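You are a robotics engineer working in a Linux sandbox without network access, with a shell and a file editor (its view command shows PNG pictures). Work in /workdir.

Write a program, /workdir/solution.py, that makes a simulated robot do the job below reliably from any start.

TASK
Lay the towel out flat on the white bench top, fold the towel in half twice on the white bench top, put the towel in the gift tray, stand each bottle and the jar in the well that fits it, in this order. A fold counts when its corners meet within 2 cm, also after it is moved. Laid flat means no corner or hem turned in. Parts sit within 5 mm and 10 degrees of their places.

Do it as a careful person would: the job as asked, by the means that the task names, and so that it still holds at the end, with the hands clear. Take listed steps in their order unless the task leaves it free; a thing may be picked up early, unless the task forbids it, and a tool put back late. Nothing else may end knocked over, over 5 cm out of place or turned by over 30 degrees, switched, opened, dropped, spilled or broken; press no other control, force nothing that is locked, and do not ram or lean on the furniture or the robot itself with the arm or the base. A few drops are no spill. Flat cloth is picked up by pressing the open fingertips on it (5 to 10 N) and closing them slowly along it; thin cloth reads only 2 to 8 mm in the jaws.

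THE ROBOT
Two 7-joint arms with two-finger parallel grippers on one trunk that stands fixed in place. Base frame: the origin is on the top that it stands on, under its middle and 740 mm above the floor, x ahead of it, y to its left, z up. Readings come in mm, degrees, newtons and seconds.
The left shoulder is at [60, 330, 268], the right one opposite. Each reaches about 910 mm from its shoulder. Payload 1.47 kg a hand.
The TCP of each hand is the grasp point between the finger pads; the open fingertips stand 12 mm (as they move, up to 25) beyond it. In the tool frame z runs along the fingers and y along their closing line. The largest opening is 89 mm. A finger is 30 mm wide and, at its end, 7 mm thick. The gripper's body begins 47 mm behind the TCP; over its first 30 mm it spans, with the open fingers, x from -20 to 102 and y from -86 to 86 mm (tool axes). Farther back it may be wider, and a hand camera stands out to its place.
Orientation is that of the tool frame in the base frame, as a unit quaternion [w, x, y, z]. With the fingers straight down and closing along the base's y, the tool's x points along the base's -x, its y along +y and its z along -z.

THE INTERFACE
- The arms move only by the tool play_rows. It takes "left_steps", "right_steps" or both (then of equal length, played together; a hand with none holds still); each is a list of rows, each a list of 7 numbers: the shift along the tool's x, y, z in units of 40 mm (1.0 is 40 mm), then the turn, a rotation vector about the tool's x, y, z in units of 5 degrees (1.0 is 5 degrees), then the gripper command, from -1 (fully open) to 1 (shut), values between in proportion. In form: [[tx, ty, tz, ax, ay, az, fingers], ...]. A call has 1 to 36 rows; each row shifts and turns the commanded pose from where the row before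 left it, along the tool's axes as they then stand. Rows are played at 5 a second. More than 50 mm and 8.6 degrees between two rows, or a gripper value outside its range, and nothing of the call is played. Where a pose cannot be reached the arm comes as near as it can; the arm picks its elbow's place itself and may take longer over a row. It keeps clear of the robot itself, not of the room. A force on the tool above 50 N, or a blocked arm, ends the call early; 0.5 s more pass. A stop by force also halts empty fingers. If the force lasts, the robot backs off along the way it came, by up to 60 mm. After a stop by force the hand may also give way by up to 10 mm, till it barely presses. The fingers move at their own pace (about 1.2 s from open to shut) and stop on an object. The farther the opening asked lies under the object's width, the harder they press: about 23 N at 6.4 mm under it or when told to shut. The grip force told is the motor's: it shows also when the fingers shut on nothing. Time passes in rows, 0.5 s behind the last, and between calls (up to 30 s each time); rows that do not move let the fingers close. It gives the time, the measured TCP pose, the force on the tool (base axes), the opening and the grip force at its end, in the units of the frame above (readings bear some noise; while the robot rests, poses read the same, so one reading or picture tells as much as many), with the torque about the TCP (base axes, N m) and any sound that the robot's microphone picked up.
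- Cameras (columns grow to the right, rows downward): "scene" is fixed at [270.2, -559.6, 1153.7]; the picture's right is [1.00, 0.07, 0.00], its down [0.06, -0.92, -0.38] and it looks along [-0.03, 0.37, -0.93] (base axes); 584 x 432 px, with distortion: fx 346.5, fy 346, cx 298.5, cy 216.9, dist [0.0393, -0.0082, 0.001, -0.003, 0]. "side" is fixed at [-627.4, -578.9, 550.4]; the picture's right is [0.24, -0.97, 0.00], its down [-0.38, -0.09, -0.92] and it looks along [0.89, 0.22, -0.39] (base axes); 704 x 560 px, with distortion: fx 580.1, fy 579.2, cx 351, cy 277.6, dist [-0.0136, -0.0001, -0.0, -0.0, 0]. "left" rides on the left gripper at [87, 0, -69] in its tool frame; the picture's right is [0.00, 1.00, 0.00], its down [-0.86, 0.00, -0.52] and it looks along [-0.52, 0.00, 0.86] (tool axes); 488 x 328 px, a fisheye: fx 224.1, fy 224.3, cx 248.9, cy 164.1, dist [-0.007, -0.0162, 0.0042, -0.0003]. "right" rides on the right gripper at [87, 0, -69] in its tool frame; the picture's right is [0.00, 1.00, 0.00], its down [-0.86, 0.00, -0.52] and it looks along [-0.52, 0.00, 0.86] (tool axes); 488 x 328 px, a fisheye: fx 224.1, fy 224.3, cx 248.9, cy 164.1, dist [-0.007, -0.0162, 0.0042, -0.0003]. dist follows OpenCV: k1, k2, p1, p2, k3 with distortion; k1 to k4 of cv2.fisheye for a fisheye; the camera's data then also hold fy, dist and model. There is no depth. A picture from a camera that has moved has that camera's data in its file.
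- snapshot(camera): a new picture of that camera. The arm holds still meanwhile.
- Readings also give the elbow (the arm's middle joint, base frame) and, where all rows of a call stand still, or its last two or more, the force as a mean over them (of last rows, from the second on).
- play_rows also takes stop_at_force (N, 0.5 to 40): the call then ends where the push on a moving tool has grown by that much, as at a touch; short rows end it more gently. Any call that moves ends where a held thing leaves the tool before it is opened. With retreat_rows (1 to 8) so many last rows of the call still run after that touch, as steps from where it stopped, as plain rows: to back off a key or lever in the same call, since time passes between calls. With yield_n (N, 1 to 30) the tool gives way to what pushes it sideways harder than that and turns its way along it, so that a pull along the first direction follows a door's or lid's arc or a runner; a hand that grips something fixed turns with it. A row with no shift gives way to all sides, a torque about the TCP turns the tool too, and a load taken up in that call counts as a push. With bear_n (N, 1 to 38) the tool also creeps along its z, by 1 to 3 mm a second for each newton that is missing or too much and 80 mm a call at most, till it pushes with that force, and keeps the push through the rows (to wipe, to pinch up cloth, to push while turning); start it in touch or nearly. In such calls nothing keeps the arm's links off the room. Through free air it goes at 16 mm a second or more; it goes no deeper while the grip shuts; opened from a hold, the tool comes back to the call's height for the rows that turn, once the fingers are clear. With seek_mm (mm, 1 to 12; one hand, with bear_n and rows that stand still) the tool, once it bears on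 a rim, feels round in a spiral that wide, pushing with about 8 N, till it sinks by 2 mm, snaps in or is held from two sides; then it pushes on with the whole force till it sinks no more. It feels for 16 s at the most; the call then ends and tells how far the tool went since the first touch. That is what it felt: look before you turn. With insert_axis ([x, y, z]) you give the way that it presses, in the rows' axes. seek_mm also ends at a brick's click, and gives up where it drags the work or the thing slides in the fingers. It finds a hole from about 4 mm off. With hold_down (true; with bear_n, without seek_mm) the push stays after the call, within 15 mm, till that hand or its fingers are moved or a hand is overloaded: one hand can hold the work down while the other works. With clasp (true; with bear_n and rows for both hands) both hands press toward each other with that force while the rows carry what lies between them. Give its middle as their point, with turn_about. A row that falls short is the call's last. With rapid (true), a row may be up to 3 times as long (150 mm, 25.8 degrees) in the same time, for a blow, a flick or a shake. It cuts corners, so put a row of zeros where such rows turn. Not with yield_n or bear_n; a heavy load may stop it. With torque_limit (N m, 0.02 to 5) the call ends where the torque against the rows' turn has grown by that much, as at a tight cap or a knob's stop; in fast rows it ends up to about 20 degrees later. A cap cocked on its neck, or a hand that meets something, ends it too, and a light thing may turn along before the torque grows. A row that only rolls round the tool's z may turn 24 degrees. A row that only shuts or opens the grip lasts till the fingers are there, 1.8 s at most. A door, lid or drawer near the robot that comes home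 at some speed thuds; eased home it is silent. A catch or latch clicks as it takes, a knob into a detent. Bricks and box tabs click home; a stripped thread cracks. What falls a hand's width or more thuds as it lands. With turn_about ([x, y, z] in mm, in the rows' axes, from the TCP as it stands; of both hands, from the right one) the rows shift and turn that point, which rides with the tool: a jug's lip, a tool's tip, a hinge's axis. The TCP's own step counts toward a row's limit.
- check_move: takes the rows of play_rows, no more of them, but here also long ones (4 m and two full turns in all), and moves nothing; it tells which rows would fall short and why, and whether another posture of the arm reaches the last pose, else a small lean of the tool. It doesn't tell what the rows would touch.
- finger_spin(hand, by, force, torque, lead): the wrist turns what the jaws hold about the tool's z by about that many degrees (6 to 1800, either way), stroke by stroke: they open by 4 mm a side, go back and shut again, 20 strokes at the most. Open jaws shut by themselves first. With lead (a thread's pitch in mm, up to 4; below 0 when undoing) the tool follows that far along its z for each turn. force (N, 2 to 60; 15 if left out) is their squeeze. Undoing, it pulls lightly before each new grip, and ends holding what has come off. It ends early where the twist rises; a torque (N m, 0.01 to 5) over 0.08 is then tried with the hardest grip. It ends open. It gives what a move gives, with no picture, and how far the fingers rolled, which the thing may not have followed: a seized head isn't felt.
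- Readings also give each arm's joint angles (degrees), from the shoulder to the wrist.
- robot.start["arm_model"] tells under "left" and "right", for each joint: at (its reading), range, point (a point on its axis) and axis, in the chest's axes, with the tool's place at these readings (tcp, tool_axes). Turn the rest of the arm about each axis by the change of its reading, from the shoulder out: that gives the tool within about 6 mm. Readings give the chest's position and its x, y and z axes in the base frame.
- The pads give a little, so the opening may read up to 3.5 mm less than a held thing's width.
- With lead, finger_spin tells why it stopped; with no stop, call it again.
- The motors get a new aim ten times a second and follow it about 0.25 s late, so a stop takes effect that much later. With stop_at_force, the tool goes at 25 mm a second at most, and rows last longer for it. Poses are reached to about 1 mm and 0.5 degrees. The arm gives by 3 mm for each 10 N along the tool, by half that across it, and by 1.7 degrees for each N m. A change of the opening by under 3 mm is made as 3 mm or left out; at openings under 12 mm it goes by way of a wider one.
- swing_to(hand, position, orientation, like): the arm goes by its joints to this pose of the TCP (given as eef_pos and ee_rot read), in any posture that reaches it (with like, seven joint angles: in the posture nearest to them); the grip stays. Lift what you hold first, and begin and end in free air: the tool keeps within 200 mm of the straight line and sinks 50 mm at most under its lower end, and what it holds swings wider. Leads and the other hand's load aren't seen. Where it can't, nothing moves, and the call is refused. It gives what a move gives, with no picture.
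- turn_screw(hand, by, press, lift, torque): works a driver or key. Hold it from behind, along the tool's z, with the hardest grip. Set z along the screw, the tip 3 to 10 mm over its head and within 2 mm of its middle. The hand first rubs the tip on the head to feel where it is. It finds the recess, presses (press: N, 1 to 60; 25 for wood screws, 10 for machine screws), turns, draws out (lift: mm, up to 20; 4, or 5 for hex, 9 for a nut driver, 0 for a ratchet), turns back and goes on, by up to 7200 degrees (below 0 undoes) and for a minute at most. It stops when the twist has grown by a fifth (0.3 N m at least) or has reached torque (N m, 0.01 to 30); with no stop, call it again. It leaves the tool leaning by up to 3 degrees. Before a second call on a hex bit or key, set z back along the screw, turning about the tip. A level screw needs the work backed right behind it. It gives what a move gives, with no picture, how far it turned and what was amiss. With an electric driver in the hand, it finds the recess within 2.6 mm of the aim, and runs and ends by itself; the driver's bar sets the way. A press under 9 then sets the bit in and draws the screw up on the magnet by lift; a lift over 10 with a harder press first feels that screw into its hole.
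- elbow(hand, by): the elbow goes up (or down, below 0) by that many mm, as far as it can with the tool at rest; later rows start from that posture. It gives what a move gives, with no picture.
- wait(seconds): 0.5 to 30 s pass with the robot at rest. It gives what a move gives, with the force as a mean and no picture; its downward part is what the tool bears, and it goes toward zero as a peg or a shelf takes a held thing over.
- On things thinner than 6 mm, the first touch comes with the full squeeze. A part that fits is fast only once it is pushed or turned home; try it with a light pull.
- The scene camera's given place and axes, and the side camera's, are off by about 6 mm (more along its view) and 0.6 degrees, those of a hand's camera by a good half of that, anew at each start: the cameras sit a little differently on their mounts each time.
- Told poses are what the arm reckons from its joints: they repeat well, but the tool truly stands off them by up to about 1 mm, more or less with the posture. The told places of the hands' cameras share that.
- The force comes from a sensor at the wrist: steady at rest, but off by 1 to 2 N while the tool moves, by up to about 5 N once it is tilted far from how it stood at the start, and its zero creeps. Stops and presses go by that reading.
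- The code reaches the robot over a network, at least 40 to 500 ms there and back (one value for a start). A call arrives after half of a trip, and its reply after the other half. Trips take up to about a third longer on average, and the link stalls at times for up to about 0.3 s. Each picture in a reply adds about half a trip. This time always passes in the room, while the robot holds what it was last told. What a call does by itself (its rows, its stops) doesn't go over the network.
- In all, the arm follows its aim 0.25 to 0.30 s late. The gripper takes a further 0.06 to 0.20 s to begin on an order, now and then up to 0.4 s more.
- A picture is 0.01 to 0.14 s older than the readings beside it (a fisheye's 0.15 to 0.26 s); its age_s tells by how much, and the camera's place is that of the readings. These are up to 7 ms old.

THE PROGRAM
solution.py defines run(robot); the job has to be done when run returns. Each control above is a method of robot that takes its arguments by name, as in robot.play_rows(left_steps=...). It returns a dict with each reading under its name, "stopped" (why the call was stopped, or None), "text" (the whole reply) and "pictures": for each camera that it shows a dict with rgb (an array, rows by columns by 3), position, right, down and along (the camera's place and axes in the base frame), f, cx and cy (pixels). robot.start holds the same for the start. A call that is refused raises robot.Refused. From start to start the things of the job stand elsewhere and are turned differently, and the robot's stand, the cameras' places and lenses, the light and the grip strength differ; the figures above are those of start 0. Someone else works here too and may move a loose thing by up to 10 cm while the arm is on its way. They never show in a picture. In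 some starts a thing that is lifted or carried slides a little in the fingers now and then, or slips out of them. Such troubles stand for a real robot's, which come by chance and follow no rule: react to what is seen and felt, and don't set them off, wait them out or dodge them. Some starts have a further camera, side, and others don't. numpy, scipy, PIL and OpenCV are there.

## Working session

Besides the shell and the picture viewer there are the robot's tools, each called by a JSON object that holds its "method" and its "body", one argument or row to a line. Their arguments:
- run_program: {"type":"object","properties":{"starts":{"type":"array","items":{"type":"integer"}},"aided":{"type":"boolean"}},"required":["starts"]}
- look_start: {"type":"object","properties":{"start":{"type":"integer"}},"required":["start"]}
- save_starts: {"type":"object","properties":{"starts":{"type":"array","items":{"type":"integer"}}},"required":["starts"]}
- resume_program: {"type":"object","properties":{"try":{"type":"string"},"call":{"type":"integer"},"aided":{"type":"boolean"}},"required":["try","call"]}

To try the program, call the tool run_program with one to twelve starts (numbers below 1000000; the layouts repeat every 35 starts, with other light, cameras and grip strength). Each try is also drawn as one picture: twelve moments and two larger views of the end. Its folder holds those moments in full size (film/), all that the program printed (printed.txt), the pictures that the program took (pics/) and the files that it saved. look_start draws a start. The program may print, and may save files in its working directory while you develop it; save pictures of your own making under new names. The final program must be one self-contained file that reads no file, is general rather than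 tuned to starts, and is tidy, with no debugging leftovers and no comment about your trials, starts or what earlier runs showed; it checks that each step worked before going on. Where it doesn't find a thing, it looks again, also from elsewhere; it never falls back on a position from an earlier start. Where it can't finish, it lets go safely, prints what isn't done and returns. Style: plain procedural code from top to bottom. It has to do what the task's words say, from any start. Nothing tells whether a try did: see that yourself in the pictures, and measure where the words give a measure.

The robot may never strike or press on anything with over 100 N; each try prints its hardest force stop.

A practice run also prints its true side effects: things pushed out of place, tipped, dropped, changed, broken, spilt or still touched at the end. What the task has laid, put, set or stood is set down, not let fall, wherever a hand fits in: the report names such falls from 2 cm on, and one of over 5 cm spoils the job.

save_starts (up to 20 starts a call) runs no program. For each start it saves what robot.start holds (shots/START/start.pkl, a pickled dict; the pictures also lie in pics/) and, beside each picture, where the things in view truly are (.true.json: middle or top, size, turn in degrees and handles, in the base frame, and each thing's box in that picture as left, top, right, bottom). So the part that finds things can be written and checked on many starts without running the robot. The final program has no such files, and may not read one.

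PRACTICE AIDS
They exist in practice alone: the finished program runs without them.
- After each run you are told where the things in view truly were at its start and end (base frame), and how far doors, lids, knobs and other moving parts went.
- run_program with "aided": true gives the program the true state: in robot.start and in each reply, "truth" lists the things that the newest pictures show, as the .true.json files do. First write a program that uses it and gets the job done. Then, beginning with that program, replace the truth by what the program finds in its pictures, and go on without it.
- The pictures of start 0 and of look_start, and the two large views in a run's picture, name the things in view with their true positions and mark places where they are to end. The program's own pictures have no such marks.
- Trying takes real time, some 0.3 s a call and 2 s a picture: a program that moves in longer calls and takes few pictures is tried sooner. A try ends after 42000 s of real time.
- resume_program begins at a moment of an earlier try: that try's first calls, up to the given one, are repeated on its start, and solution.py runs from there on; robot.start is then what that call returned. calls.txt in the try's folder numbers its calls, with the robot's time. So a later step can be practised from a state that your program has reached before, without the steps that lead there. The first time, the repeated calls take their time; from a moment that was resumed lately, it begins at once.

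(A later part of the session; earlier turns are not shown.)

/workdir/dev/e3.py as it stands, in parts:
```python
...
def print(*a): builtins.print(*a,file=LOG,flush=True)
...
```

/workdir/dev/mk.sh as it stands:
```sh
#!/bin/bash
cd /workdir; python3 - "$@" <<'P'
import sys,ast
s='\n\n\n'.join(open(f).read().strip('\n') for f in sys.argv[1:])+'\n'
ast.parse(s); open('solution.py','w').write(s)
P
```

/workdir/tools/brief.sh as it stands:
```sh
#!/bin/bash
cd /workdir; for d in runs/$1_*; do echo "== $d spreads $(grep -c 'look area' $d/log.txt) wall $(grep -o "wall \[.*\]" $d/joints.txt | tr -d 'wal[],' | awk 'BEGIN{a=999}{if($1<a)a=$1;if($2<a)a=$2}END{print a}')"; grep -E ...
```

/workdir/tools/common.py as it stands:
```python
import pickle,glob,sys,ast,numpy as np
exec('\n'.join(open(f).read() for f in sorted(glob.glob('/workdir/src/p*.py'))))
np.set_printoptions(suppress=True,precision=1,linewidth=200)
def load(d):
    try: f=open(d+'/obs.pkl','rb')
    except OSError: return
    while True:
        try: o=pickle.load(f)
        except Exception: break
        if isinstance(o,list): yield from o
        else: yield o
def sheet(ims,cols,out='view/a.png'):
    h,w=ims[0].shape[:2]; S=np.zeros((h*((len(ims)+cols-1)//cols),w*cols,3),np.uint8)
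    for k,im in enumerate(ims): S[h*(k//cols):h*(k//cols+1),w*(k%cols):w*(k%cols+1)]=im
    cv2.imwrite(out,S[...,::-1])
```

{"method": "run_program", "body": {
  "starts": [315,316,319,321,329,336,338,334,340,345],
  "aided": true
}}

```text
start 315: the program ran to its end; ended at 223 s after 142 calls; force stops 0; side effects: none; picture: runs/115_start315/film.png
truly, at the start (base frame, mm): towel middle [308.0, 243.0, 20.0], its own corners [[318.0, 175.0, 3.0], [400.0, 269.0, 3.0], [168.0, 341.0, 4.0], [311.0, 125.0, 27.0]], 32% lying open; white bench top top [320.0, -50.0, 0.0], turned -90.0 degrees; tray top [328.0, -400.0, 5.0], turned -90.0 degrees; round conditioner bottle middle [222.0, -576.0, 44.0], turned -48.0 degrees; small shampoo bottle middle [58.0, -514.0, 51.0], turned -62.0 degrees; small mask jar middle [341.0, -605.0, 23.0], turned -178.0 degrees; gift tray middle [360.0, -400.0, 13.0], turned -90.0 degrees
truly, at the end (base frame, mm): towel middle [308.0, 243.0, 20.0], its own corners [[318.0, 175.0, 3.0], [400.0, 269.0, 3.0], [168.0, 341.0, 4.0], [311.0, 125.0, 27.0]], 32% lying open; white bench top top [320.0, -50.0, 0.0], turned -90.0 degrees; tray top [328.0, -400.0, 5.0], turned -90.0 degrees; round conditioner bottle middle [501.0, -334.0, 49.0], turned -78.0 degrees; small shampoo bottle middle [501.0, -394.0, 56.0], turned -90.0 degrees; small mask jar middle [500.0, -464.0, 28.0], turned 133.0 degrees; gift tray middle [360.0, -400.0, 13.0], turned -90.0 degrees
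Not done: keeping the towel folded and in its place (it did not come out right).

start 316: the program ran to its end; ended at 203 s after 116 calls; force stops 0; side effects: none; picture: runs/115_start316/film.png
truly, at the start (base frame, mm): towel middle [343.0, 206.0, 21.0], its own corners [[339.0, 125.0, 3.0], [431.0, 224.0, 3.0], [228.0, 314.0, 3.0], [323.0, 92.0, 18.0]], 30% lying open; white bench top top [320.0, -50.0, 0.0], turned -90.0 degrees; tray top [328.0, -400.0, 5.0], turned -90.0 degrees; round conditioner bottle middle [441.0, -579.0, 44.0], turned -88.0 degrees; small shampoo bottle middle [271.0, -600.0, 51.0], turned 162.0 degrees; small mask jar middle [68.0, -519.0, 23.0], turned 73.0 degrees
truly, at the end (base frame, mm): towel middle [343.0, 206.0, 21.0], its own corners [[339.0, 125.0, 3.0], [431.0, 224.0, 3.0], [228.0, 314.0, 3.0], [323.0, 92.0, 18.0]], 30% lying open; white bench top top [320.0, -50.0, 0.0], turned -90.0 degrees; tray top [328.0, -400.0, 5.0], turned -90.0 degrees; round conditioner bottle middle [500.0, -335.0, 49.0], turned -149.0 degrees; small shampoo bottle middle [500.0, -394.0, 56.0], turned 90.0 degrees; small mask jar middle [501.0, -464.0, 28.0], turned 73.0 degrees; gift tray middle [360.0, -400.0, 13.0], turned -90.0 degrees
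Not done: keeping the towel folded and in its place (it did not come out right).

start 319: the program ran to its end; ended at 217 s after 139 calls; force stops 0; side effects: none; picture: runs/115_start319/film.png
truly, at the start (base frame, mm): towel middle [363.0, 371.0, 19.0], its own corners [[389.0, 316.0, 3.0], [444.0, 416.0, 3.0], [225.0, 452.0, 3.0], [351.0, 237.0, 4.0]], 33% lying open; white bench top top [320.0, 150.0, 0.0], turned -90.0 degrees; tray top [328.0, -200.0, 5.0], turned -90.0 degrees; round conditioner bottle middle [426.0, -450.0, 44.0], turned 12.0 degrees; small shampoo bottle middle [576.0, -286.0, 51.0], turned 63.0 degrees; small mask jar middle [82.0, -226.0, 23.0], turned -134.0 degrees; gift tray middle [360.0, -200.0, 13.0], turned -90.0 degrees
truly, at the end (base frame, mm): towel middle [363.0, 371.0, 19.0], its own corners [[389.0, 316.0, 3.0], [444.0, 416.0, 3.0], [225.0, 452.0, 3.0], [351.0, 237.0, 4.0]], 33% lying open; white bench top top [320.0, 150.0, 0.0], turned -90.0 degrees; tray top [328.0, -200.0, 5.0], turned -90.0 degrees; round conditioner bottle middle [500.0, -134.0, 49.0], turned -63.0 degrees; small shampoo bottle middle [500.0, -194.0, 56.0], turned 90.0 degrees; small mask jar middle [500.0, -263.0, 28.0], turned -74.0 degrees
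Not done: keeping the towel folded and in its place (it did not come out right).

start 321: the program ran to its end; ended at 295 s after 206 calls; force stops 0; side effects: none; picture: runs/115_start321/film.png
truly, at the start (base frame, mm): towel middle [294.0, 435.0, 21.0], its own corners [[304.0, 374.0, 3.0], [376.0, 472.0, 3.0], [191.0, 531.0, 3.0], [293.0, 311.0, 19.0]], 29% lying open; white bench top top [320.0, 150.0, 0.0], turned -90.0 degrees; tray top [328.0, -200.0, 5.0], turned -90.0 degrees; round conditioner bottle middle [555.0, -405.0, 44.0], turned -63.0 degrees; small shampoo bottle middle [310.0, -354.0, 51.0], turned 33.0 degrees; small mask jar middle [55.0, -176.0, 23.0], turned 53.0 degrees; gift tray middle [360.0, -200.0, 13.0], turned -90.0 degrees
truly, at the end (base frame, mm): towel middle [294.0, 435.0, 21.0], its own corners [[304.0, 374.0, 3.0], [376.0, 472.0, 3.0], [191.0, 531.0, 3.0], [293.0, 311.0, 19.0]], 29% lying open; white bench top top [320.0, 150.0, 0.0], turned -90.0 degrees; tray top [328.0, -200.0, 5.0], turned -90.0 degrees; round conditioner bottle middle [501.0, -134.0, 49.0], turned -138.0 degrees; small shampoo bottle middle [499.0, -193.0, 56.0], turned -90.0 degrees; small mask jar middle [499.0, -264.0, 28.0], turned 51.0 degrees
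Not done: keeping the towel folded and in its place (it did not come out right).

start 329: the program ran to its end; ended at 176 s after 122 calls; force stops 0; side effects: none; picture: runs/115_start329/film.png
truly, at the start (base frame, mm): towel middle [343.0, 210.0, 21.0], its own corners [[333.0, 139.0, 3.0], [432.0, 218.0, 3.0], [242.0, 334.0, 3.0], [309.0, 98.0, 23.0]], 31% lying open; white bench top top [320.0, -50.0, 0.0], turned -90.0 degrees; tray top [328.0, -400.0, 5.0], turned -90.0 degrees; round conditioner bottle middle [67.0, -482.0, 44.0], turned 81.0 degrees; small shampoo bottle middle [397.0, -570.0, 51.0], turned 144.0 degrees; small mask jar middle [233.0, -616.0, 23.0], turned 25.0 degrees
truly, at the end (base frame, mm): towel middle [343.0, 210.0, 21.0], its own corners [[333.0, 139.0, 3.0], [432.0, 218.0, 3.0], [242.0, 334.0, 3.0], [309.0, 98.0, 23.0]], 31% lying open; white bench top top [320.0, -50.0, 0.0], turned -90.0 degrees; tray top [328.0, -400.0, 5.0], turned -90.0 degrees; round conditioner bottle middle [500.0, -335.0, 49.0], turned 80.0 degrees; small shampoo bottle middle [500.0, -395.0, 56.0], turned 89.0 degrees; small mask jar middle [500.0, -463.0, 28.0], turned -5.0 degrees; gift tray middle [360.0, -400.0, 13.0], turned -90.0 degrees
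Not done: keeping the towel folded and in its place (it did not come out right).

start 336: the program ran to its end; ended at 171 s after 121 calls; force stops 0; side effects: none; picture: runs/115_start336/film.png
truly, at the start (base frame, mm): towel middle [179.0, 54.0, 20.0], its own corners [[190.0, -4.0, 3.0], [268.0, 86.0, 4.0], [72.0, 144.0, 3.0], [147.0, -74.0, 6.0]], 31% lying open; white bench top top [220.0, -150.0, 0.0], turned -90.0 degrees; tray top [228.0, -500.0, 5.0], turned -90.0 degrees; round conditioner bottle middle [352.0, -741.0, 44.0], turned 94.0 degrees; small shampoo bottle middle [8.0, -563.0, 51.0], turned 13.0 degrees; small mask jar middle [274.0, -709.0, 23.0], turned -32.0 degrees
truly, at the end (base frame, mm): towel middle [179.0, 54.0, 20.0], its own corners [[190.0, -4.0, 3.0], [268.0, 86.0, 4.0], [72.0, 144.0, 3.0], [147.0, -74.0, 6.0]], 31% lying open; white bench top top [220.0, -150.0, 0.0], turned -90.0 degrees; tray top [228.0, -500.0, 5.0], turned -90.0 degrees; round conditioner bottle middle [400.0, -434.0, 49.0], turned 64.0 degrees; small shampoo bottle middle [401.0, -493.0, 56.0], turned 90.0 degrees; small mask jar middle [399.0, -564.0, 28.0], turned -62.0 degrees; gift tray middle [260.0, -500.0, 13.0], turned -90.0 degrees
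Not done: keeping the towel folded and in its place (it did not come out right).

start 338: the program ran to its end; ended at 293 s after 149 calls; force stops 0; side effects: none; picture: runs/115_start338/film.png
truly, at the start (base frame, mm): towel middle [289.0, -48.0, 19.0], its own corners [[289.0, -122.0, 3.0], [379.0, -31.0, 3.0], [157.0, 77.0, 5.0], [266.0, -161.0, 21.0]], 34% lying open; white bench top top [320.0, -250.0, 0.0], turned -90.0 degrees; tray top [328.0, -600.0, 5.0], turned -90.0 degrees; round conditioner bottle middle [94.0, -728.0, 44.0], turned 70.0 degrees; small shampoo bottle middle [559.0, -755.0, 51.0], turned -16.0 degrees; small mask jar middle [105.0, -637.0, 23.0], turned 85.0 degrees; gift tray middle [360.0, -600.0, 13.0], turned -90.0 degrees
truly, at the end (base frame, mm): towel middle [289.0, -48.0, 19.0], its own corners [[289.0, -122.0, 3.0], [379.0, -31.0, 3.0], [157.0, 77.0, 5.0], [266.0, -161.0, 21.0]], 34% lying open; white bench top top [320.0, -250.0, 0.0], turned -90.0 degrees; tray top [330.0, -598.0, 5.0], turned -91.0 degrees; round conditioner bottle middle [504.0, -533.0, 49.0], turned 0.0 degrees; small shampoo bottle middle [502.0, -593.0, 56.0], turned -92.0 degrees; small mask jar middle [502.0, -665.0, 28.0], turned 55.0 degrees; gift tray middle [362.0, -598.0, 13.0], turned -91.0 degrees
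Not done: keeping the towel folded and in its place (it did not come out right).

start 334: the program ran to its end; ended at 215 s after 130 calls; force stops 0; side effects: none; picture: runs/115_start334/film.png
truly, at the start (base frame, mm): towel middle [273.0, 413.0, 20.0], its own corners [[292.0, 345.0, 3.0], [353.0, 453.0, 4.0], [109.0, 484.0, 4.0], [290.0, 306.0, 27.0]], 33% lying open; white bench top top [320.0, 150.0, 0.0], turned -90.0 degrees; tray top [328.0, -200.0, 5.0], turned -90.0 degrees; round conditioner bottle middle [399.0, -403.0, 44.0], turned 40.0 degrees; small shampoo bottle middle [288.0, -354.0, 51.0], turned -13.0 degrees; small mask jar middle [179.0, -388.0, 23.0], turned -160.0 degrees; gift tray middle [360.0, -200.0, 13.0], turned -90.0 degrees
truly, at the end (base frame, mm): towel middle [273.0, 413.0, 20.0], its own corners [[292.0, 345.0, 3.0], [353.0, 453.0, 4.0], [109.0, 484.0, 4.0], [290.0, 306.0, 27.0]], 33% lying open; white bench top top [320.0, 150.0, 0.0], turned -90.0 degrees; tray top [328.0, -200.0, 5.0], turned -90.0 degrees; round conditioner bottle middle [501.0, -133.0, 49.0], turned -35.0 degrees; small shampoo bottle middle [501.0, -193.0, 56.0], turned -90.0 degrees; small mask jar middle [501.0, -263.0, 28.0], turned 140.0 degrees
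Not done: keeping the towel folded and in its place (it did not come out right).

start 340: the program ran to its end; ended at 245 s after 166 calls; force stops 0; side effects: none; picture: runs/115_start340/film.png
truly, at the start (base frame, mm): towel middle [274.0, 456.0, 20.0], its own corners [[295.0, 395.0, 3.0], [364.0, 497.0, 3.0], [184.0, 542.0, 3.0], [302.0, 379.0, 49.0]], 31% lying open; white bench top top [320.0, 200.0, 0.0], turned -90.0 degrees; tray top [328.0, -150.0, 5.0], turned -90.0 degrees; round conditioner bottle middle [232.0, -297.0, 44.0], turned -92.0 degrees; small shampoo bottle middle [170.0, -321.0, 51.0], turned 59.0 degrees; small mask jar middle [367.0, -337.0, 23.0], turned 119.0 degrees; gift tray middle [360.0, -150.0, 13.0], turned -90.0 degrees
truly, at the end (base frame, mm): towel middle [274.0, 456.0, 20.0], its own corners [[295.0, 395.0, 3.0], [364.0, 497.0, 3.0], [184.0, 542.0, 3.0], [302.0, 379.0, 49.0]], 31% lying open; white bench top top [320.0, 200.0, 0.0], turned -90.0 degrees; tray top [328.0, -150.0, 5.0], turned -90.0 degrees; round conditioner bottle middle [500.0, -85.0, 49.0], turned -18.0 degrees; small shampoo bottle middle [501.0, -145.0, 56.0], turned 90.0 degrees; small mask jar middle [499.0, -215.0, 28.0], turned 57.0 degrees
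Not done: keeping the towel folded and in its place (it did not come out right).

start 345: the program ran to its end; ended at 173 s after 116 calls; force stops 0; side effects: none; picture: runs/115_start345/film.png
truly, at the start (base frame, mm): towel middle [342.0, 324.0, 20.0], its own corners [[326.0, 255.0, 3.0], [431.0, 329.0, 3.0], [225.0, 442.0, 5.0], [328.0, 214.0, 25.0]], 31% lying open; white bench top top [320.0, 50.0, 0.0], turned -90.0 degrees; tray top [328.0, -300.0, 5.0], turned -90.0 degrees; round conditioner bottle middle [371.0, -496.0, 44.0], turned -96.0 degrees; small shampoo bottle middle [253.0, -473.0, 51.0], turned 161.0 degrees; small mask jar middle [131.0, -464.0, 23.0], turned -71.0 degrees; gift tray middle [360.0, -300.0, 13.0], turned -90.0 degrees
truly, at the end (base frame, mm): towel middle [342.0, 324.0, 20.0], its own corners [[326.0, 255.0, 3.0], [431.0, 329.0, 3.0], [225.0, 442.0, 5.0], [328.0, 214.0, 25.0]], 31% lying open; white bench top top [320.0, 50.0, 0.0], turned -90.0 degrees; tray top [328.0, -300.0, 5.0], turned -90.0 degrees; round conditioner bottle middle [501.0, -233.0, 49.0], turned -154.0 degrees; small shampoo bottle middle [501.0, -294.0, 56.0], turned 89.0 degrees; small mask jar middle [500.0, -364.0, 28.0], turned -116.0 degrees
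Not done: keeping the towel folded and in its place (it did not come out right).
```

```bash
cd /workdir && dev/mk.sh src/p*.py; ls runs | tail -10
```

```text
115_start315
115_start316
115_start319
115_start321
115_start329
115_start334
115_start336
115_start338
115_start340
115_start345
```

```bash
cd /workdir; cut -c1-200 runs/115_start338/log.txt | sed 's/np.float64//g' | head -60; echo; cut -c1-200 runs/115_start321/log.txt | sed 's/np.float64//g' | head -60
```

```text
[c3 7s] tray [360.6, -597.0, -0.2] ([360.0, -600.0, 13.0], -90.0, 0)
[c15 32s] mount [-1.25, -1.54, -3.34, 0.06, 0.25, -0.22] [[500.1, -534.1], [500.1, -663.9], [500.2, -594.0]]
[c17 34s] tray [359.8, -600.1, 0.1] ([360.0, -600.0, 13.0], -90.0, 0)
[c19 35s] tray [360.2, -600.1, 0.1] ([360.0, -600.0, 13.0], -90.0, 0)
[c22 39s] look shampoo bottle ([559.1, -755.1, 164.5], 0.0, 0, 0.0) ([559.0, -755.0, 51.0], -16.0, 0)
[c25 44s] look jar ([104.6, -637.7, 0.1], 0.0, 0, 0.0) ([105.0, -637.0, 23.0], 85.0, 0)
[c28 48s] look conditioner bottle ([94.6, -727.8, -0.1], 0.0, 0, 0.0) ([94.0, -728.0, 44.0], 70.0, 0)
[c30 50s] look conditioner bottle ([94.7, -727.7, -0.0], 0.0, 0, 0.0) ([94.0, -728.0, 44.0], 70.0, 0)
[c38 65s] capd conditioner bottle -14.0
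[c39 67s] take conditioner bottle ([94.7, -727.7, 56.0, -90.0, 0.0, 0.0], 32.0, 180, 'm', 50.0, 'ahead', -1.2) r [95, -728, 77, -90] gap 31.2/15N F[0, 0, -1]
   STOP [c41 75s] stopped in row 2 (right hand): the held thing left the tool; the commanded pose is now the measured one
[c43 78s] well conditioner bottle False [500.5, -534.1, 90.1] ([581.0, -449.0, 16.0], -18.0, 90)
[c43 78s] seat conditioner bottle False r [575, -468, 100, -90] gap 25.3/0N F[0, 0, 0]
[c48 87s] look conditioner bottle None ([581.0, -449.0, 16.0], -18.0, 90)
[c53 96s] look conditioner bottle ([581.0, -448.2, 70.0], 0.0, 32, 0.0) ([581.0, -449.0, 16.0], -18.0, 90)
[c55 98s] look conditioner bottle ([581.0, -448.2, 70.0], 0.0, 32, 0.0) ([581.0, -449.0, 16.0], -18.0, 90)
[c62 116s] capd conditioner bottle -2.0
[c63 117s] take conditioner bottle ([584.4, -438.8, 32.0, 70.0, -25.0, 0.0], 32.0, None, 'm', 57.4, 'ahead', -11.3) r [584, -437, 52, 70] gap 30.8/15N F[-1, 0, 0]
[c66 126s] ASIDE conditioner bottle [579.7, -379.6, 54.0, 99.6, 65.0, 0.0] ([577.0, -363.0, 44.0], 90.0, 0)
[c69 132s] look conditioner bottle ([576.8, -362.9, -0.1], 0.0, 0, 0.0) ([577.0, -363.0, 44.0], 90.0, 0)
[c71 135s] look conditioner bottle ([576.8, -363.1, -0.0], 0.0, 0, 0.0) ([577.0, -363.0, 44.0], 90.0, 0)
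[c79 150s] capd conditioner bottle -13.5
[c80 152s] take conditioner bottle ([576.8, -363.1, 56.0, -0.0, 0.0, 0.0], 32.0, 180, 'm', 42.4, 'ahead', 0.5) r [577, -363, 76, 0] gap 31.2/15N F[0, 0, -1]
[c82 156s] capd conditioner bottle -14.5
[c82 156s] well conditioner bottle True [500.5, -534.1, 90.1] ([576.0, -468.0, 89.0], 1.0, 0)
[c84 158s] capd conditioner bottle -14.0
[c87 166s] seat conditioner bottle True r [501, -534, 61, -90] gap 46.9/0N F[0, 0, 0]
[c90 170s] tray [360.4, -600.1, 0.1] ([360.0, -600.0, 13.0], -90.0, 0)
[c92 173s] look conditioner bottle ([501.3, -533.8, -0.1], 5.0, 0, 0.0) ([501.0, -534.0, 49.0], 1.0, 0)
[c97 183s] look jar ([105.6, -636.7, -0.2], 0.0, 0, 0.0) ([105.0, -637.0, 23.0], 85.0, 0)
[c105 194s] capd jar 14.5
[c106 196s] take jar ([105.6, -636.7, 49.0, -75.2, 0.0, 0.0], 46.0, 165, 'm', 15.0, 'ahead', 0.1) r [104, -636, 69, -76] gap 46.0/21N F[0, 0, -1]
[c108 203s] capd jar 15.0
[c108 203s] well jar True [500.7, -663.8, 90.1] ([588.0, -615.0, 67.0], 56.0, 0)
[c110 207s] capd jar 15.0
[c113 211s] capd jar 15.0
[c115 233s] seat jar True r [502, -665, 53, -105] gap 62.0/0N F[0, 1, 0]
[c118 237s] tray [362.4, -598.4, -0.5] ([362.0, -598.0, 13.0], -91.0, 0)
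[c120 241s] look jar ([502.4, -664.8, 0.0], 5.0, 0, 0.0) ([502.0, -665.0, 28.0], 55.0, 0)
[c122 244s] look shampoo bottle ([558.9, -754.5, 167.3], 0.0, 0, 0.0) ([559.0, -755.0, 51.0], -15.0, 0)
[c130 260s] capd shampoo bottle -7.0
[c131 262s] take shampoo bottle ([558.9, -754.5, 74.0, -12.7, 0.0, 0.0], 26.0, 180, 'm', 29.9, 'ahead', -1.0) r [559, -754, 95, -13] gap 25.3/16N F[0, 0, -1]
[c133 267s] capd shampoo bottle -8.0
[c133 267s] well shampoo bottle True [502.9, -593.7, 89.5] ([578.0, -529.0, 94.0], -92.0, 1)
[c135 270s] capd shampoo bottle -7.5
[c138 277s] seat shampoo bottle True r [502, -595, 79, -91] gap 41.6/0N F[0, 0, 0]
[c141 281s] tray [362.4, -598.6, -0.4] ([362.0, -598.0, 13.0], -91.0, 0)
[c143 283s] look shampoo bottle ([502.3, -593.2, 88.4], 5.0, 0, 0.0) ([502.0, -593.0, 56.0], -92.0, 0)
[c149 293s] clear_hands

[c4 7s] tray [357.4, -197.2, -0.1] ([360.0, -200.0, 13.0], -90.0, 0)
[c23 29s] mount [1.8, 2.73, 3.05, 0.01, 0.06, -0.28] [[499.7, -134.0], [499.7, -263.5], [499.8, -193.8]]
[c25 31s] tray [359.8, -200.1, 0.1] ([360.0, -200.0, 13.0], -90.0, 0)
[c27 32s] tray [360.2, -199.6, 0.1] ([360.0, -200.0, 13.0], -90.0, 0)
[c32 37s] look shampoo bottle ([309.4, -353.2, 32.9], 0.0, 0, 0.0) ([310.0, -354.0, 51.0], 33.0, 0)
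[c38 43s] look jar ([54.9, -176.1, 0.3], 0.0, 0, 0.0) ([55.0, -176.0, 23.0], 53.0, 0)
[c45 52s] look conditioner bottle ([554.9, -405.1, 0.1], 0.0, 0, 0.0) ([555.0, -405.0, 44.0], -63.0, 0)
[c47 56s] look conditioner bottle ([555.2, -405.1, 0.0], 0.0, 0, 0.0) ([555.0, -405.0, 44.0], -63.0, 0)
[c55 66s] capd conditioner bottle -13.0
[c56 68s] take conditioner bottle ([555.2, -405.1, 56.0, -15.0, 0.0, 0.0], 32.0, 180, 'm', 50.0, 'ahead', 0.2) r [554, -405, 77, -15] gap 30.8/26N F[0, 0, 0]
[c59 74s] capd conditioner bottle -13.5
[c59 74s] well conditioner bottle True [500.1, -133.5, 90.1] ([575.0, -67.0, 86.0], -138.0, 0)
[c61 76s] capd conditioner bottle -13.0
[c64 82s] seat conditioner bottle True r [501, -133, 62, -90] gap 46.8/0N F[0, 0, 0]
[c67 86s] tray [359.4, -199.8, 0.1] ([360.0, -200.0, 13.0], -90.0, 0)
[c69 88s] look conditioner bottle ([500.8, -133.5, 0.0], 5.0, 0, 0.0) ([501.0, -134.0, 49.0], -138.0, 0)
[c74 96s] look jar ([54.7, -175.9, 0.1], 0.0, 0, 0.0) ([55.0, -176.0, 23.0], 53.0, 0)
[c86 112s] capd jar 20.0
[c87 113s] take jar ([54.7, -175.9, 55.1, 60.1, -24.0, 0.0], 46.0, 330, 'm', 15.4, 'ahead', 0.1) r [55, -176, 75, 60] gap 45.9/26N F[1, 0, 0]
[c90 122s] capd jar 20.5
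[c90 122s] well jar True [499.2, -263.3, 90.1] ([534.0, -331.0, 69.0], 53.0, 1)
[c92 124s] capd jar 24.0
[c95 130s] seat jar True r [499, -263, 64, 60] gap 61.9/0N F[0, 0, 0]
[c99 136s] tray [358.6, -199.9, 0.1] ([360.0, -200.0, 13.0], -90.0, 0)
[c101 138s] look jar ([499.1, -263.2, -0.1], 5.0, 0, 0.0) ([499.0, -264.0, 28.0], 51.0, 0)
[c103 140s] look shampoo bottle ([308.9, -353.3, 32.9], 0.0, 0, 0.0) ([310.0, -354.0, 51.0], 33.0, 0)
[c112 154s] capd shampoo bottle -6.0
[c113 155s] take shampoo bottle ([308.9, -353.3, 74.0, 32.9, 0.0, 0.0], 26.0, 0, 'm', 29.8, 'ahead', 1.2) r [308, -354, 94, 33] gap 25.2/27N F[0, 0, 0]
[c116 160s] capd shampoo bottle 29.5
[c116 160s] well shampoo bottle False [498.6, -193.4, 90.1] ([575.0, -262.0, 52.0], 90.0, 3)
[c116 160s] seat shampoo bottle False r [575, -257, 119, 90] gap 24.9/24N F[0, -1, 5]
   STOP [c117 160s] stopped in row 5 (right hand): the held thing left the tool; the commanded pose is now the measured one
[c119 166s] ASIDE shampoo bottle [329.0, -384.9, 74.0, -11.5, 0.0, 0.0] ([643.0, -272.0, 13.0], 78.0, 90)
[c122 168s] look shampoo bottle None ([643.0, -272.0, 13.0], 78.0, 90)
[c128 176s] look shampoo bottle ([641.1, -272.2, 350.0], 0.0, 38, 0.0) ([643.0, -272.0, 13.0], 78.0, 90)
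[c130 177s] look shampoo bottle ([641.1, -272.2, 350.0], 0.0, 38, 0.0) ([643.0, -272.0, 13.0], 78.0, 90)
[c140 196s] capd shampoo bottle 29.5
[c141 197s] take shampoo bottle ([641.1, -272.2, 32.0, 170.0, 0.0, 0.0], 38.0, None, 'm', 11.0, 'ahead', -0.5) r [641, -272, 51, 170] gap 37.5/26N F[0, 0, 0]
   STOP [c143 200s] stopped in row 5 (right hand): the held thing left the tool; the commanded pose is now the measured one
[c146 207s] ASIDE shampoo bottle [468.0, 20.4, 32.0, -34.3, 0.0, 0.0] ([594.0, -190.0, 13.0], 29.0, 90)
[c151 213s] look shampoo bottle ([593.1, -188.2, 300.0], 0.0, 38, 0.0) ([594.0, -190.0, 13.0], 29.0, 90)
[c153 214s] look shampoo bottle ([593.1, -188.2, 300.0], 0.0, 38, 0.0) ([594.0, -190.0, 13.0], 29.0, 90)
[c160 227s] capd shampoo bottle -9.0
[c161 228s] take shampoo bottle ([598.1, -196.9, 32.0, -60.0, -25.0, 0.0], 38.0, None, 'm', 19.6, 'ahead', -8.9) r [598, -196, 53, -60] gap 37.2/27N F[1, 0, 0]
[c168 245s] ASIDE shampoo bottle [468.0, 20.4, 61.0, 145.7, 65.0, 0.0] ([451.0, 31.0, 51.0], -125.0, 0)
[c173 251s] look shampoo bottle ([450.7, 30.7, 54.3], 0.0, 0, 0.0) ([451.0, 31.0, 51.0], -125.0, 0)
[c175 252s] look shampoo bottle ([451.0, 31.2, 54.7], 0.0, 0, 0.0) ([451.0, 31.0, 51.0], -125.0, 0)
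[c184 266s] capd shampoo bottle -7.5
[c185 268s] take shampoo bottle ([451.0, 31.2, 74.0, 54.7, 0.0, 0.0], 26.0, 0, 'm', 29.8, 'ahead', 0.5) r [451, 30, 94, 54] gap 25.2/26N F[0, 0, 0]
[c188 272s] capd shampoo bottle -8.0
[c188 272s] well shampoo bottle True [498.6, -193.4, 90.1] ([575.0, -257.0, 95.0], -89.0, 1)
[c190 274s] capd shampoo bottle -7.0
[c193 280s] seat shampoo bottle True r [499, -194, 78, 90] gap 41.7/0N F[0, 0, 1]
[c196 284s] tray [359.2, -200.1, 0.1] ([360.0, -200.0, 13.0], -90.0, 0)
[c198 287s] look shampoo bottle ([498.3, -192.5, 90.8], 5.0, 0, 0.0) ([499.0, -193.0, 56.0], -90.0, 0)
[c206 295s] clear_hands
```

```bash
cd /workdir && dev/mk.sh src/p*.py && cp solution.py dev/solution_116.py && rm -rf dev/src_116 && cp -r src dev/src_116 && grep -c "truth\|open(" solution.py; ls runs | sed 's/.*start//' | sort -n | uniq | tr '\n' ' '
```

```text
0
0 4 13 16 18 27 28 36 37 39 41 42 43 44 48 49 50 51 54 56 57 60 61 62 65 69 70 79 83 104 106 108 110 113 116 119 123 131 144 150 152 157 159 160 162 163 164 168 169 170 206 207 208 209 212 217 219 223 225 226 231 236 244 245 246 248 249 250 251 253 254 255 256 257 315 316 319 321 329 334 336 338 340 345 
```

{"method": "run_program", "body": {
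  "starts": [259,262,263,264,265,267,268,269,270,273,274,275]
}}

```text
start 259: the program ran to its end; ended at 615 s after 291 calls; force stops 0; side effects: none; picture: runs/116_start259/film.png
truly, at the start (base frame, mm): towel middle [343.0, 210.0, 21.0], its own corners [[333.0, 139.0, 3.0], [432.0, 218.0, 3.0], [242.0, 334.0, 3.0], [309.0, 98.0, 23.0]], 31% lying open; white bench top top [320.0, -50.0, 0.0], turned -90.0 degrees; tray top [328.0, -400.0, 5.0], turned -90.0 degrees; round conditioner bottle middle [67.0, -482.0, 44.0], turned 81.0 degrees; small shampoo bottle middle [397.0, -570.0, 51.0], turned 144.0 degrees; small mask jar middle [233.0, -616.0, 23.0], turned 25.0 degrees
truly, at the end (base frame, mm): towel middle [328.0, -401.0, 17.0], its own corners [[431.0, -336.0, 8.0], [431.0, -339.0, 13.0], [429.0, -338.0, 19.0], [420.0, -338.0, 28.0]], 26% lying open; white bench top top [320.0, -50.0, 0.0], turned -90.0 degrees; tray top [328.0, -400.0, 5.0], turned -90.0 degrees; round conditioner bottle middle [500.0, -334.0, 49.0], turned 82.0 degrees; small shampoo bottle middle [500.0, -395.0, 56.0], turned 91.0 degrees; small mask jar middle [500.0, -463.0, 28.0], turned -85.0 degrees; gift tray middle [360.0, -400.0, 13.0], turned -90.0 degrees

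start 262: the program ran to its end; ended at 618 s after 293 calls; force stops 0; side effects: none; picture: runs/116_start262/film.png
truly, at the start (base frame, mm): towel middle [352.0, 314.0, 20.0], its own corners [[336.0, 255.0, 3.0], [442.0, 315.0, 3.0], [275.0, 443.0, 3.0], [313.0, 202.0, 22.0]], 30% lying open; white bench top top [320.0, 150.0, 0.0], turned -90.0 degrees; tray top [328.0, -200.0, 5.0], turned -90.0 degrees; round conditioner bottle middle [307.0, -365.0, 44.0], turned 56.0 degrees; small shampoo bottle middle [336.0, -447.0, 51.0], turned 92.0 degrees; small mask jar middle [216.0, -411.0, 23.0], turned -122.0 degrees; gift tray middle [360.0, -200.0, 13.0], turned -90.0 degrees
truly, at the end (base frame, mm): towel middle [329.0, -199.0, 18.0], its own corners [[423.0, -138.0, 29.0], [431.0, -132.0, 19.0], [429.0, -133.0, 13.0], [423.0, -124.0, 9.0]], 25% lying open; white bench top top [320.0, 150.0, 0.0], turned -90.0 degrees; tray top [328.0, -200.0, 5.0], turned -90.0 degrees; round conditioner bottle middle [501.0, -133.0, 49.0], turned 86.0 degrees; small shampoo bottle middle [501.0, -193.0, 56.0], turned 89.0 degrees; small mask jar middle [500.0, -263.0, 28.0], turned -152.0 degrees

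start 263: the program ran to its end; ended at 554 s after 233 calls; force stops 0; side effects: none; picture: runs/116_start263/film.png
truly, at the start (base frame, mm): towel middle [321.0, -37.0, 22.0], its own corners [[316.0, -106.0, 3.0], [412.0, -27.0, 4.0], [231.0, 84.0, 3.0], [283.0, -158.0, 18.0]], 30% lying open; white bench top top [320.0, -250.0, 0.0], turned -90.0 degrees; tray top [328.0, -600.0, 5.0], turned -90.0 degrees; round conditioner bottle middle [378.0, -819.0, 44.0], turned -2.0 degrees; small shampoo bottle middle [271.0, -837.0, 51.0], turned -91.0 degrees; small mask jar middle [181.0, -782.0, 23.0], turned 159.0 degrees
truly, at the end (base frame, mm): towel middle [327.0, -600.0, 17.0], its own corners [[429.0, -537.0, 22.0], [418.0, -538.0, 31.0], [429.0, -536.0, 8.0], [430.0, -538.0, 14.0]], 25% lying open; white bench top top [320.0, -250.0, 0.0], turned -90.0 degrees; tray top [328.0, -600.0, 5.0], turned -90.0 degrees; round conditioner bottle middle [500.0, -535.0, 49.0], turned -47.0 degrees; small shampoo bottle middle [500.0, -595.0, 56.0], turned -90.0 degrees; small mask jar middle [499.0, -664.0, 28.0], turned 144.0 degrees; gift tray middle [360.0, -600.0, 13.0], turned -90.0 degrees

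start 264: the program ran to its end; ended at 728 s after 348 calls; force stops 0; side effects: none; picture: runs/116_start264/film.png
truly, at the start (base frame, mm): towel middle [273.0, 413.0, 20.0], its own corners [[292.0, 345.0, 3.0], [353.0, 453.0, 4.0], [109.0, 484.0, 4.0], [290.0, 306.0, 27.0]], 33% lying open; white bench top top [320.0, 150.0, 0.0], turned -90.0 degrees; tray top [328.0, -200.0, 5.0], turned -90.0 degrees; round conditioner bottle middle [399.0, -403.0, 44.0], turned 40.0 degrees; small shampoo bottle middle [288.0, -354.0, 51.0], turned -13.0 degrees; small mask jar middle [179.0, -388.0, 23.0], turned -160.0 degrees; gift tray middle [360.0, -200.0, 13.0], turned -90.0 degrees
truly, at the end (base frame, mm): towel middle [327.0, -200.0, 17.0], its own corners [[429.0, -136.0, 8.0], [430.0, -139.0, 13.0], [430.0, -138.0, 19.0], [419.0, -139.0, 33.0]], 25% lying open; white bench top top [320.0, 150.0, 0.0], turned -90.0 degrees; tray top [328.0, -200.0, 5.0], turned -90.0 degrees; round conditioner bottle middle [501.0, -134.0, 49.0], turned 111.0 degrees; small shampoo bottle middle [501.0, -193.0, 56.0], turned -90.0 degrees; small mask jar middle [501.0, -264.0, 28.0], turned 140.0 degrees

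start 265: the program ran to its end; ended at 910 s after 421 calls; force stops 0; side effects: none; picture: runs/116_start265/film.png
truly, at the start (base frame, mm): towel middle [364.0, 165.0, 21.0], its own corners [[330.0, 96.0, 3.0], [453.0, 175.0, 3.0], [300.0, 272.0, 3.0], [333.0, 47.0, 26.0]], 27% lying open; white bench top top [320.0, -50.0, 0.0], turned -90.0 degrees; tray top [328.0, -400.0, 5.0], turned -90.0 degrees; round conditioner bottle middle [527.0, -576.0, 44.0], turned -106.0 degrees; small shampoo bottle middle [126.0, -589.0, 51.0], turned 117.0 degrees; small mask jar middle [317.0, -627.0, 23.0], turned 176.0 degrees
truly, at the end (base frame, mm): towel middle [326.0, -402.0, 16.0], its own corners [[432.0, -337.0, 8.0], [430.0, -338.0, 13.0], [428.0, -337.0, 19.0], [414.0, -344.0, 27.0]], 26% lying open; white bench top top [320.0, -50.0, 0.0], turned -90.0 degrees; tray top [328.0, -401.0, 5.0], turned -90.0 degrees; round conditioner bottle middle [501.0, -334.0, 49.0], turned -171.0 degrees; small shampoo bottle middle [501.0, -396.0, 56.0], turned -91.0 degrees; small mask jar middle [500.0, -464.0, 28.0], turned 134.0 degrees; gift tray middle [360.0, -401.0, 13.0], turned -90.0 degrees

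start 267: the program ran to its end; ended at 512 s after 252 calls; force stops 0; side effects: none; picture: runs/116_start267/film.png
truly, at the start (base frame, mm): towel middle [361.0, 425.0, 22.0], its own corners [[334.0, 350.0, 3.0], [443.0, 436.0, 3.0], [296.0, 558.0, 3.0], [290.0, 335.0, 27.0]], 29% lying open; white bench top top [320.0, 150.0, 0.0], turned -90.0 degrees; tray top [328.0, -200.0, 5.0], turned -90.0 degrees; round conditioner bottle middle [212.0, -394.0, 44.0], turned 12.0 degrees; small shampoo bottle middle [460.0, -436.0, 51.0], turned -86.0 degrees; small mask jar middle [288.0, -393.0, 23.0], turned 85.0 degrees; gift tray middle [360.0, -200.0, 13.0], turned -90.0 degrees
truly, at the end (base frame, mm): towel middle [328.0, -199.0, 16.0], its own corners [[421.0, -138.0, 30.0], [432.0, -136.0, 27.0], [430.0, -133.0, 14.0], [432.0, -131.0, 8.0]], 26% lying open; white bench top top [320.0, 150.0, 0.0], turned -90.0 degrees; tray top [328.0, -200.0, 5.0], turned -90.0 degrees; round conditioner bottle middle [500.0, -134.0, 49.0], turned -48.0 degrees; small shampoo bottle middle [500.0, -193.0, 56.0], turned -90.0 degrees; small mask jar middle [500.0, -264.0, 28.0], turned 10.0 degrees

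start 268: the program ran to its end; ended at 478 s after 202 calls; force stops 0; side effects: none; picture: runs/116_start268/film.png
truly, at the start (base frame, mm): towel middle [289.0, -48.0, 19.0], its own corners [[289.0, -122.0, 3.0], [379.0, -31.0, 3.0], [157.0, 77.0, 5.0], [266.0, -161.0, 21.0]], 34% lying open; white bench top top [320.0, -250.0, 0.0], turned -90.0 degrees; tray top [328.0, -600.0, 5.0], turned -90.0 degrees; round conditioner bottle middle [94.0, -728.0, 44.0], turned 70.0 degrees; small shampoo bottle middle [559.0, -755.0, 51.0], turned -16.0 degrees; small mask jar middle [105.0, -637.0, 23.0], turned 85.0 degrees; gift tray middle [360.0, -600.0, 13.0], turned -90.0 degrees
truly, at the end (base frame, mm): towel middle [329.0, -601.0, 18.0], its own corners [[427.0, -533.0, 14.0], [426.0, -528.0, 8.0], [422.0, -535.0, 27.0], [428.0, -534.0, 20.0]], 25% lying open; white bench top top [320.0, -250.0, 0.0], turned -90.0 degrees; tray top [328.0, -601.0, 5.0], turned -90.0 degrees; round conditioner bottle middle [501.0, -535.0, 49.0], turned 71.0 degrees; small shampoo bottle middle [501.0, -594.0, 56.0], turned -89.0 degrees; small mask jar middle [500.0, -663.0, 28.0], turned 55.0 degrees; gift tray middle [360.0, -601.0, 13.0], turned -90.0 degrees

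start 269: the program ran to its end; ended at 824 s after 362 calls; force stops 0; side effects: none; picture: runs/116_start269/film.png
truly, at the start (base frame, mm): towel middle [362.0, 338.0, 20.0], its own corners [[360.0, 276.0, 3.0], [450.0, 357.0, 3.0], [230.0, 455.0, 4.0], [360.0, 234.0, 28.0]], 31% lying open; white bench top top [320.0, 50.0, 0.0], turned -90.0 degrees; tray top [328.0, -300.0, 5.0], turned -90.0 degrees; round conditioner bottle middle [471.0, -473.0, 44.0], turned 115.0 degrees; small shampoo bottle middle [337.0, -534.0, 51.0], turned 95.0 degrees; small mask jar middle [149.0, -493.0, 23.0], turned -165.0 degrees
truly, at the end (base frame, mm): towel middle [328.0, -303.0, 17.0], its own corners [[428.0, -238.0, 8.0], [429.0, -239.0, 14.0], [430.0, -238.0, 24.0], [420.0, -242.0, 32.0]], 25% lying open; white bench top top [320.0, 50.0, 0.0], turned -90.0 degrees; tray top [328.0, -303.0, 5.0], turned -90.0 degrees; round conditioner bottle middle [500.0, -237.0, 49.0], turned 41.0 degrees; small shampoo bottle middle [501.0, -296.0, 56.0], turned 91.0 degrees; small mask jar middle [500.0, -365.0, 28.0], turned 153.0 degrees

start 270: the program ran to its end; ended at 995 s after 467 calls; force stops 0; side effects: none; picture: runs/116_start270/film.png
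truly, at the start (base frame, mm): towel middle [274.0, 456.0, 20.0], its own corners [[295.0, 395.0, 3.0], [364.0, 497.0, 3.0], [184.0, 542.0, 3.0], [302.0, 379.0, 49.0]], 31% lying open; white bench top top [320.0, 200.0, 0.0], turned -90.0 degrees; tray top [328.0, -150.0, 5.0], turned -90.0 degrees; round conditioner bottle middle [232.0, -297.0, 44.0], turned -92.0 degrees; small shampoo bottle middle [170.0, -321.0, 51.0], turned 59.0 degrees; small mask jar middle [367.0, -337.0, 23.0], turned 119.0 degrees; gift tray middle [360.0, -150.0, 13.0], turned -90.0 degrees
truly, at the end (base frame, mm): towel middle [326.0, -152.0, 17.0], its own corners [[425.0, -87.0, 8.0], [423.0, -89.0, 15.0], [434.0, -89.0, 21.0], [423.0, -88.0, 26.0]], 25% lying open; white bench top top [320.0, 200.0, 0.0], turned -90.0 degrees; tray top [328.0, -152.0, 5.0], turned -90.0 degrees; round conditioner bottle middle [501.0, -85.0, 49.0], turned -16.0 degrees; small shampoo bottle middle [501.0, -146.0, 56.0], turned 90.0 degrees; small mask jar middle [501.0, -216.0, 28.0], turned -78.0 degrees

start 273: the program ran to its end; ended at 535 s after 233 calls; force stops 0; side effects: none; picture: runs/116_start273/film.png
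truly, at the start (base frame, mm): towel middle [320.0, -81.0, 19.0], its own corners [[341.0, -143.0, 3.0], [403.0, -37.0, 3.0], [157.0, -15.0, 4.0], [335.0, -211.0, 9.0]], 34% lying open; white bench top top [320.0, -250.0, 0.0], turned -90.0 degrees; tray top [328.0, -600.0, 5.0], turned -90.0 degrees; round conditioner bottle middle [322.0, -775.0, 44.0], turned -122.0 degrees; small shampoo bottle middle [65.0, -732.0, 51.0], turned -86.0 degrees; small mask jar middle [143.0, -752.0, 23.0], turned 177.0 degrees; gift tray middle [360.0, -600.0, 13.0], turned -90.0 degrees
truly, at the end (base frame, mm): towel middle [327.0, -601.0, 17.0], its own corners [[433.0, -539.0, 19.0], [419.0, -539.0, 27.0], [432.0, -538.0, 8.0], [432.0, -539.0, 14.0]], 26% lying open; white bench top top [320.0, -250.0, 0.0], turned -90.0 degrees; tray top [328.0, -600.0, 5.0], turned -90.0 degrees; round conditioner bottle middle [500.0, -535.0, 49.0], turned -152.0 degrees; small shampoo bottle middle [500.0, -595.0, 56.0], turned -91.0 degrees; small mask jar middle [500.0, -665.0, 28.0], turned 147.0 degrees; gift tray middle [360.0, -600.0, 13.0], turned -90.0 degrees

start 274: the program ran to its end; ended at 642 s after 258 calls; force stops 0; side effects: none; picture: runs/116_start274/film.png
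truly, at the start (base frame, mm): towel middle [375.0, 219.0, 21.0], its own corners [[397.0, 158.0, 3.0], [449.0, 272.0, 3.0], [253.0, 290.0, 3.0], [409.0, 106.0, 23.0]], 28% lying open; white bench top top [320.0, -50.0, 0.0], turned -90.0 degrees; tray top [328.0, -400.0, 5.0], turned -90.0 degrees; round conditioner bottle middle [296.0, -552.0, 44.0], turned 23.0 degrees; small shampoo bottle middle [95.0, -541.0, 51.0], turned 91.0 degrees; small mask jar middle [188.0, -565.0, 23.0], turned -7.0 degrees; gift tray middle [360.0, -400.0, 13.0], turned -90.0 degrees
truly, at the end (base frame, mm): towel middle [327.0, -401.0, 16.0], its own corners [[432.0, -336.0, 21.0], [420.0, -338.0, 25.0], [431.0, -337.0, 8.0], [431.0, -339.0, 15.0]], 26% lying open; white bench top top [320.0, -50.0, 0.0], turned -90.0 degrees; tray top [328.0, -401.0, 5.0], turned -90.0 degrees; round conditioner bottle middle [499.0, -335.0, 49.0], turned -22.0 degrees; small shampoo bottle middle [500.0, -394.0, 56.0], turned 89.0 degrees; small mask jar middle [500.0, -464.0, 28.0], turned -36.0 degrees; gift tray middle [360.0, -401.0, 13.0], turned -90.0 degrees

start 275: the program ran to its end; ended at 1068 s after 469 calls; force stops 0; side effects: none; picture: runs/116_start275/film.png
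truly, at the start (base frame, mm): towel middle [342.0, 324.0, 20.0], its own corners [[326.0, 255.0, 3.0], [431.0, 329.0, 3.0], [225.0, 442.0, 5.0], [328.0, 214.0, 25.0]], 31% lying open; white bench top top [320.0, 50.0, 0.0], turned -90.0 degrees; tray top [328.0, -300.0, 5.0], turned -90.0 degrees; round conditioner bottle middle [371.0, -496.0, 44.0], turned -96.0 degrees; small shampoo bottle middle [253.0, -473.0, 51.0], turned 161.0 degrees; small mask jar middle [131.0, -464.0, 23.0], turned -71.0 degrees
truly, at the end (base frame, mm): towel middle [328.0, -300.0, 16.0], its own corners [[422.0, -238.0, 27.0], [434.0, -237.0, 19.0], [431.0, -236.0, 14.0], [431.0, -231.0, 8.0]], 26% lying open; white bench top top [320.0, 50.0, 0.0], turned -90.0 degrees; tray top [327.0, -299.0, 5.0], turned -91.0 degrees; round conditioner bottle middle [502.0, -236.0, 49.0], turned -154.0 degrees; small shampoo bottle middle [501.0, -295.0, 56.0], turned 89.0 degrees; small mask jar middle [497.0, -367.0, 28.0], turned -138.0 degrees
```

```bash
cd /workdir; ls runs | tail -12
```

```text
116_start259
116_start262
116_start263
116_start264
116_start265
116_start267
116_start268
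116_start269
116_start270
116_start273
116_start274
116_start275
```

```bash
cd /workdir; ls runs/116_start259 runs/107_start144 runs/111_start244; cat runs/116_*/printed.txt | head; cat tools/endview.py | head -30; ls runs | grep -E "^1(0[067]|1[016])" | tr '\n' ' '; grep -l "own corners" -r runs/116_start259 runs/111_start244 | head
python - <<'P'
import numpy as np
from scipy.spatial.distance import pdist
D={259:[[431,-336,8],[431,-339,13],[429,-338,19],[420,-338,28]],262:[[423,-138,29],[431,-132,19],[429,-133,13],[423,-124,9]],263:[[429,-537,22],[418,-538,31],[429,-536,8],[430,-538,14]],264:[[429,-136,8],[430,-139,13],[430,-138,19],[419,-139,33]],265:[[432,-337,8],[430,-338,13],[428,-337,19],[414,-344,27]],267:[[421,-138,30],[432,-136,27],[430,-133,14],[432,-131,8]],268:[[427,-533,14],[426,-528,8],[422,-535,27],[428,-534,20]],269:[[428,-238,8],[429,-239,14],[430,-238,24],[420,-242,32]],270:[[425,-87,8],[423,-89,15],[434,-89,21],[423,-88,26]],273:[[433,-539,19],[419,-539,27],[432,-538,8],[432,-539,14]],274:[[432,-336,21],[420,-338,25],[431,-337,8],[431,-339,15]],275:[[422,-238,27],[434,-237,19],[431,-236,14],[431,-231,8]]}
import pickle; pickle.dump(D,open('/tmp/c116.pkl','wb'))
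for k,c in D.items():
    c=np.array(c,float); c=c[np.argsort(c[:,2])]
    print(k,'horiz %.1f'%pdist(c[:,:2]).max(),'3d %.1f'%pdist(c).max(),'3d to mean %.1f'%np.linalg.norm(c-c.mean(0),axis=1).max(),(c[1:]-c[0]).astype(int).tolist())
P
```

```text
runs/107_start144:
calls.txt
film
film.png
grips.pkl
joints.txt
known.txt
log.txt
obs.pkl
pics
printed.txt
solution.py

runs/111_start244:
calls.txt
film
film.png
pics
printed.txt
solution.py

runs/116_start259:
calls.txt
film
film.png
pics
printed.txt
solution.py
exec(open('/workdir/tools/common.py').read())
ims=[]
for a in sys.argv[1:]:
    d,k=a.split(':'); d=glob.glob('runs/'+d+'*')[0]; o=list(load(d))[int(k)]; K=ast.literal_eval(open(d+'/known.txt').read()); tray=np.array(K['tray']); pic=o['cam']
    c=np.array(o['truth']['own_corners']); uv=project(pic,c); cen=project(pic,np.array([*o['centre'][:2],30]))
    S=4; R=85; M=np.float32([[S,0,-S*(cen[0]-R)],[0,S,-S*(cen[1]-R+15)]]); im=cv2.warpAffine(pic['rgb'],M,(2*R*S,2*R*S),flags=cv2.INTER_CUBIC)
    for j,p in enumerate(uv): q=M@[*p,1]; cv2.circle(im,(int(q[0]),int(q[1])),3,(0,255,255),-1); cv2.putText(im,str(j),(int(q[0])+5,int(q[1])+14),0,0.5,(255,255,0))
    ims.append(im); print(a,to_frame(tray,pic['position']),pic['position'][2],np.column_stack([*to_frame(tray,c),c[:,2]]).round().tolist())
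sheet(ims,min(len(ims),3))
100_start41 100_start44 106_start106 106_start108 106_start110 106_start113 106_start116 106_start119 106_start123 106_start131 107_start144 107_start150 107_start152 107_start157 107_start159 107_start160 107_start162 107_start163 107_start164 107_start168 107_start169 107_start170 110_start206 110_start207 110_start208 110_start209 110_start212 110_start217 110_start219 110_start223 110_start225 110_start226 110_start231 110_start236 111_start244 111_start245 111_start246 111_start248 111_start249 111_start250 111_start251 111_start253 111_start254 111_start255 111_start256 111_start257 116_start259 116_start262 116_start263 116_start264 116_start265 116_start267 116_start268 116_start269 116_start270 116_start273 116_start274 116_start275 runs/116_start259/solution.py
runs/111_start244/solution.py
259 horiz 11.2 3d 22.9 3d to mean 13.5 [[0, -3, 5], [-2, -2, 11], [-11, -2, 20]]
262 horiz 14.0 3d 24.4 3d to mean 13.5 [[6, -9, 4], [8, -8, 10], [0, -14, 20]]
263 horiz 12.0 3d 25.6 3d to mean 14.9 [[1, -2, 6], [0, -1, 14], [-11, -2, 23]]
264 horiz 11.0 3d 27.1 3d to mean 16.8 [[1, -3, 5], [1, -2, 11], [-10, -3, 25]]
265 horiz 19.3 3d 27.1 3d to mean 16.6 [[-2, -1, 5], [-4, 0, 11], [-18, -7, 19]]
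267 horiz 13.0 3d 25.6 3d to mean 13.3 [[-2, -2, 6], [0, -5, 19], [-11, -7, 22]]
268 horiz 8.1 3d 20.6 3d to mean 10.7 [[1, -5, 6], [2, -6, 12], [-4, -7, 19]]
269 horiz 10.8 3d 25.6 3d to mean 14.5 [[1, -1, 6], [2, 0, 16], [-8, -4, 24]]
270 horiz 11.0 3d 18.1 3d to mean 9.7 [[-2, -2, 7], [9, -2, 13], [-2, -1, 18]]
273 horiz 14.0 3d 23.0 3d to mean 14.1 [[0, -1, 6], [1, -1, 11], [-13, -1, 19]]
274 horiz 12.2 3d 20.3 3d to mean 11.5 [[0, -2, 7], [1, 1, 13], [-11, -1, 17]]
275 horiz 12.0 3d 22.2 3d to mean 12.7 [[0, -5, 6], [3, -6, 11], [-9, -7, 19]]
```

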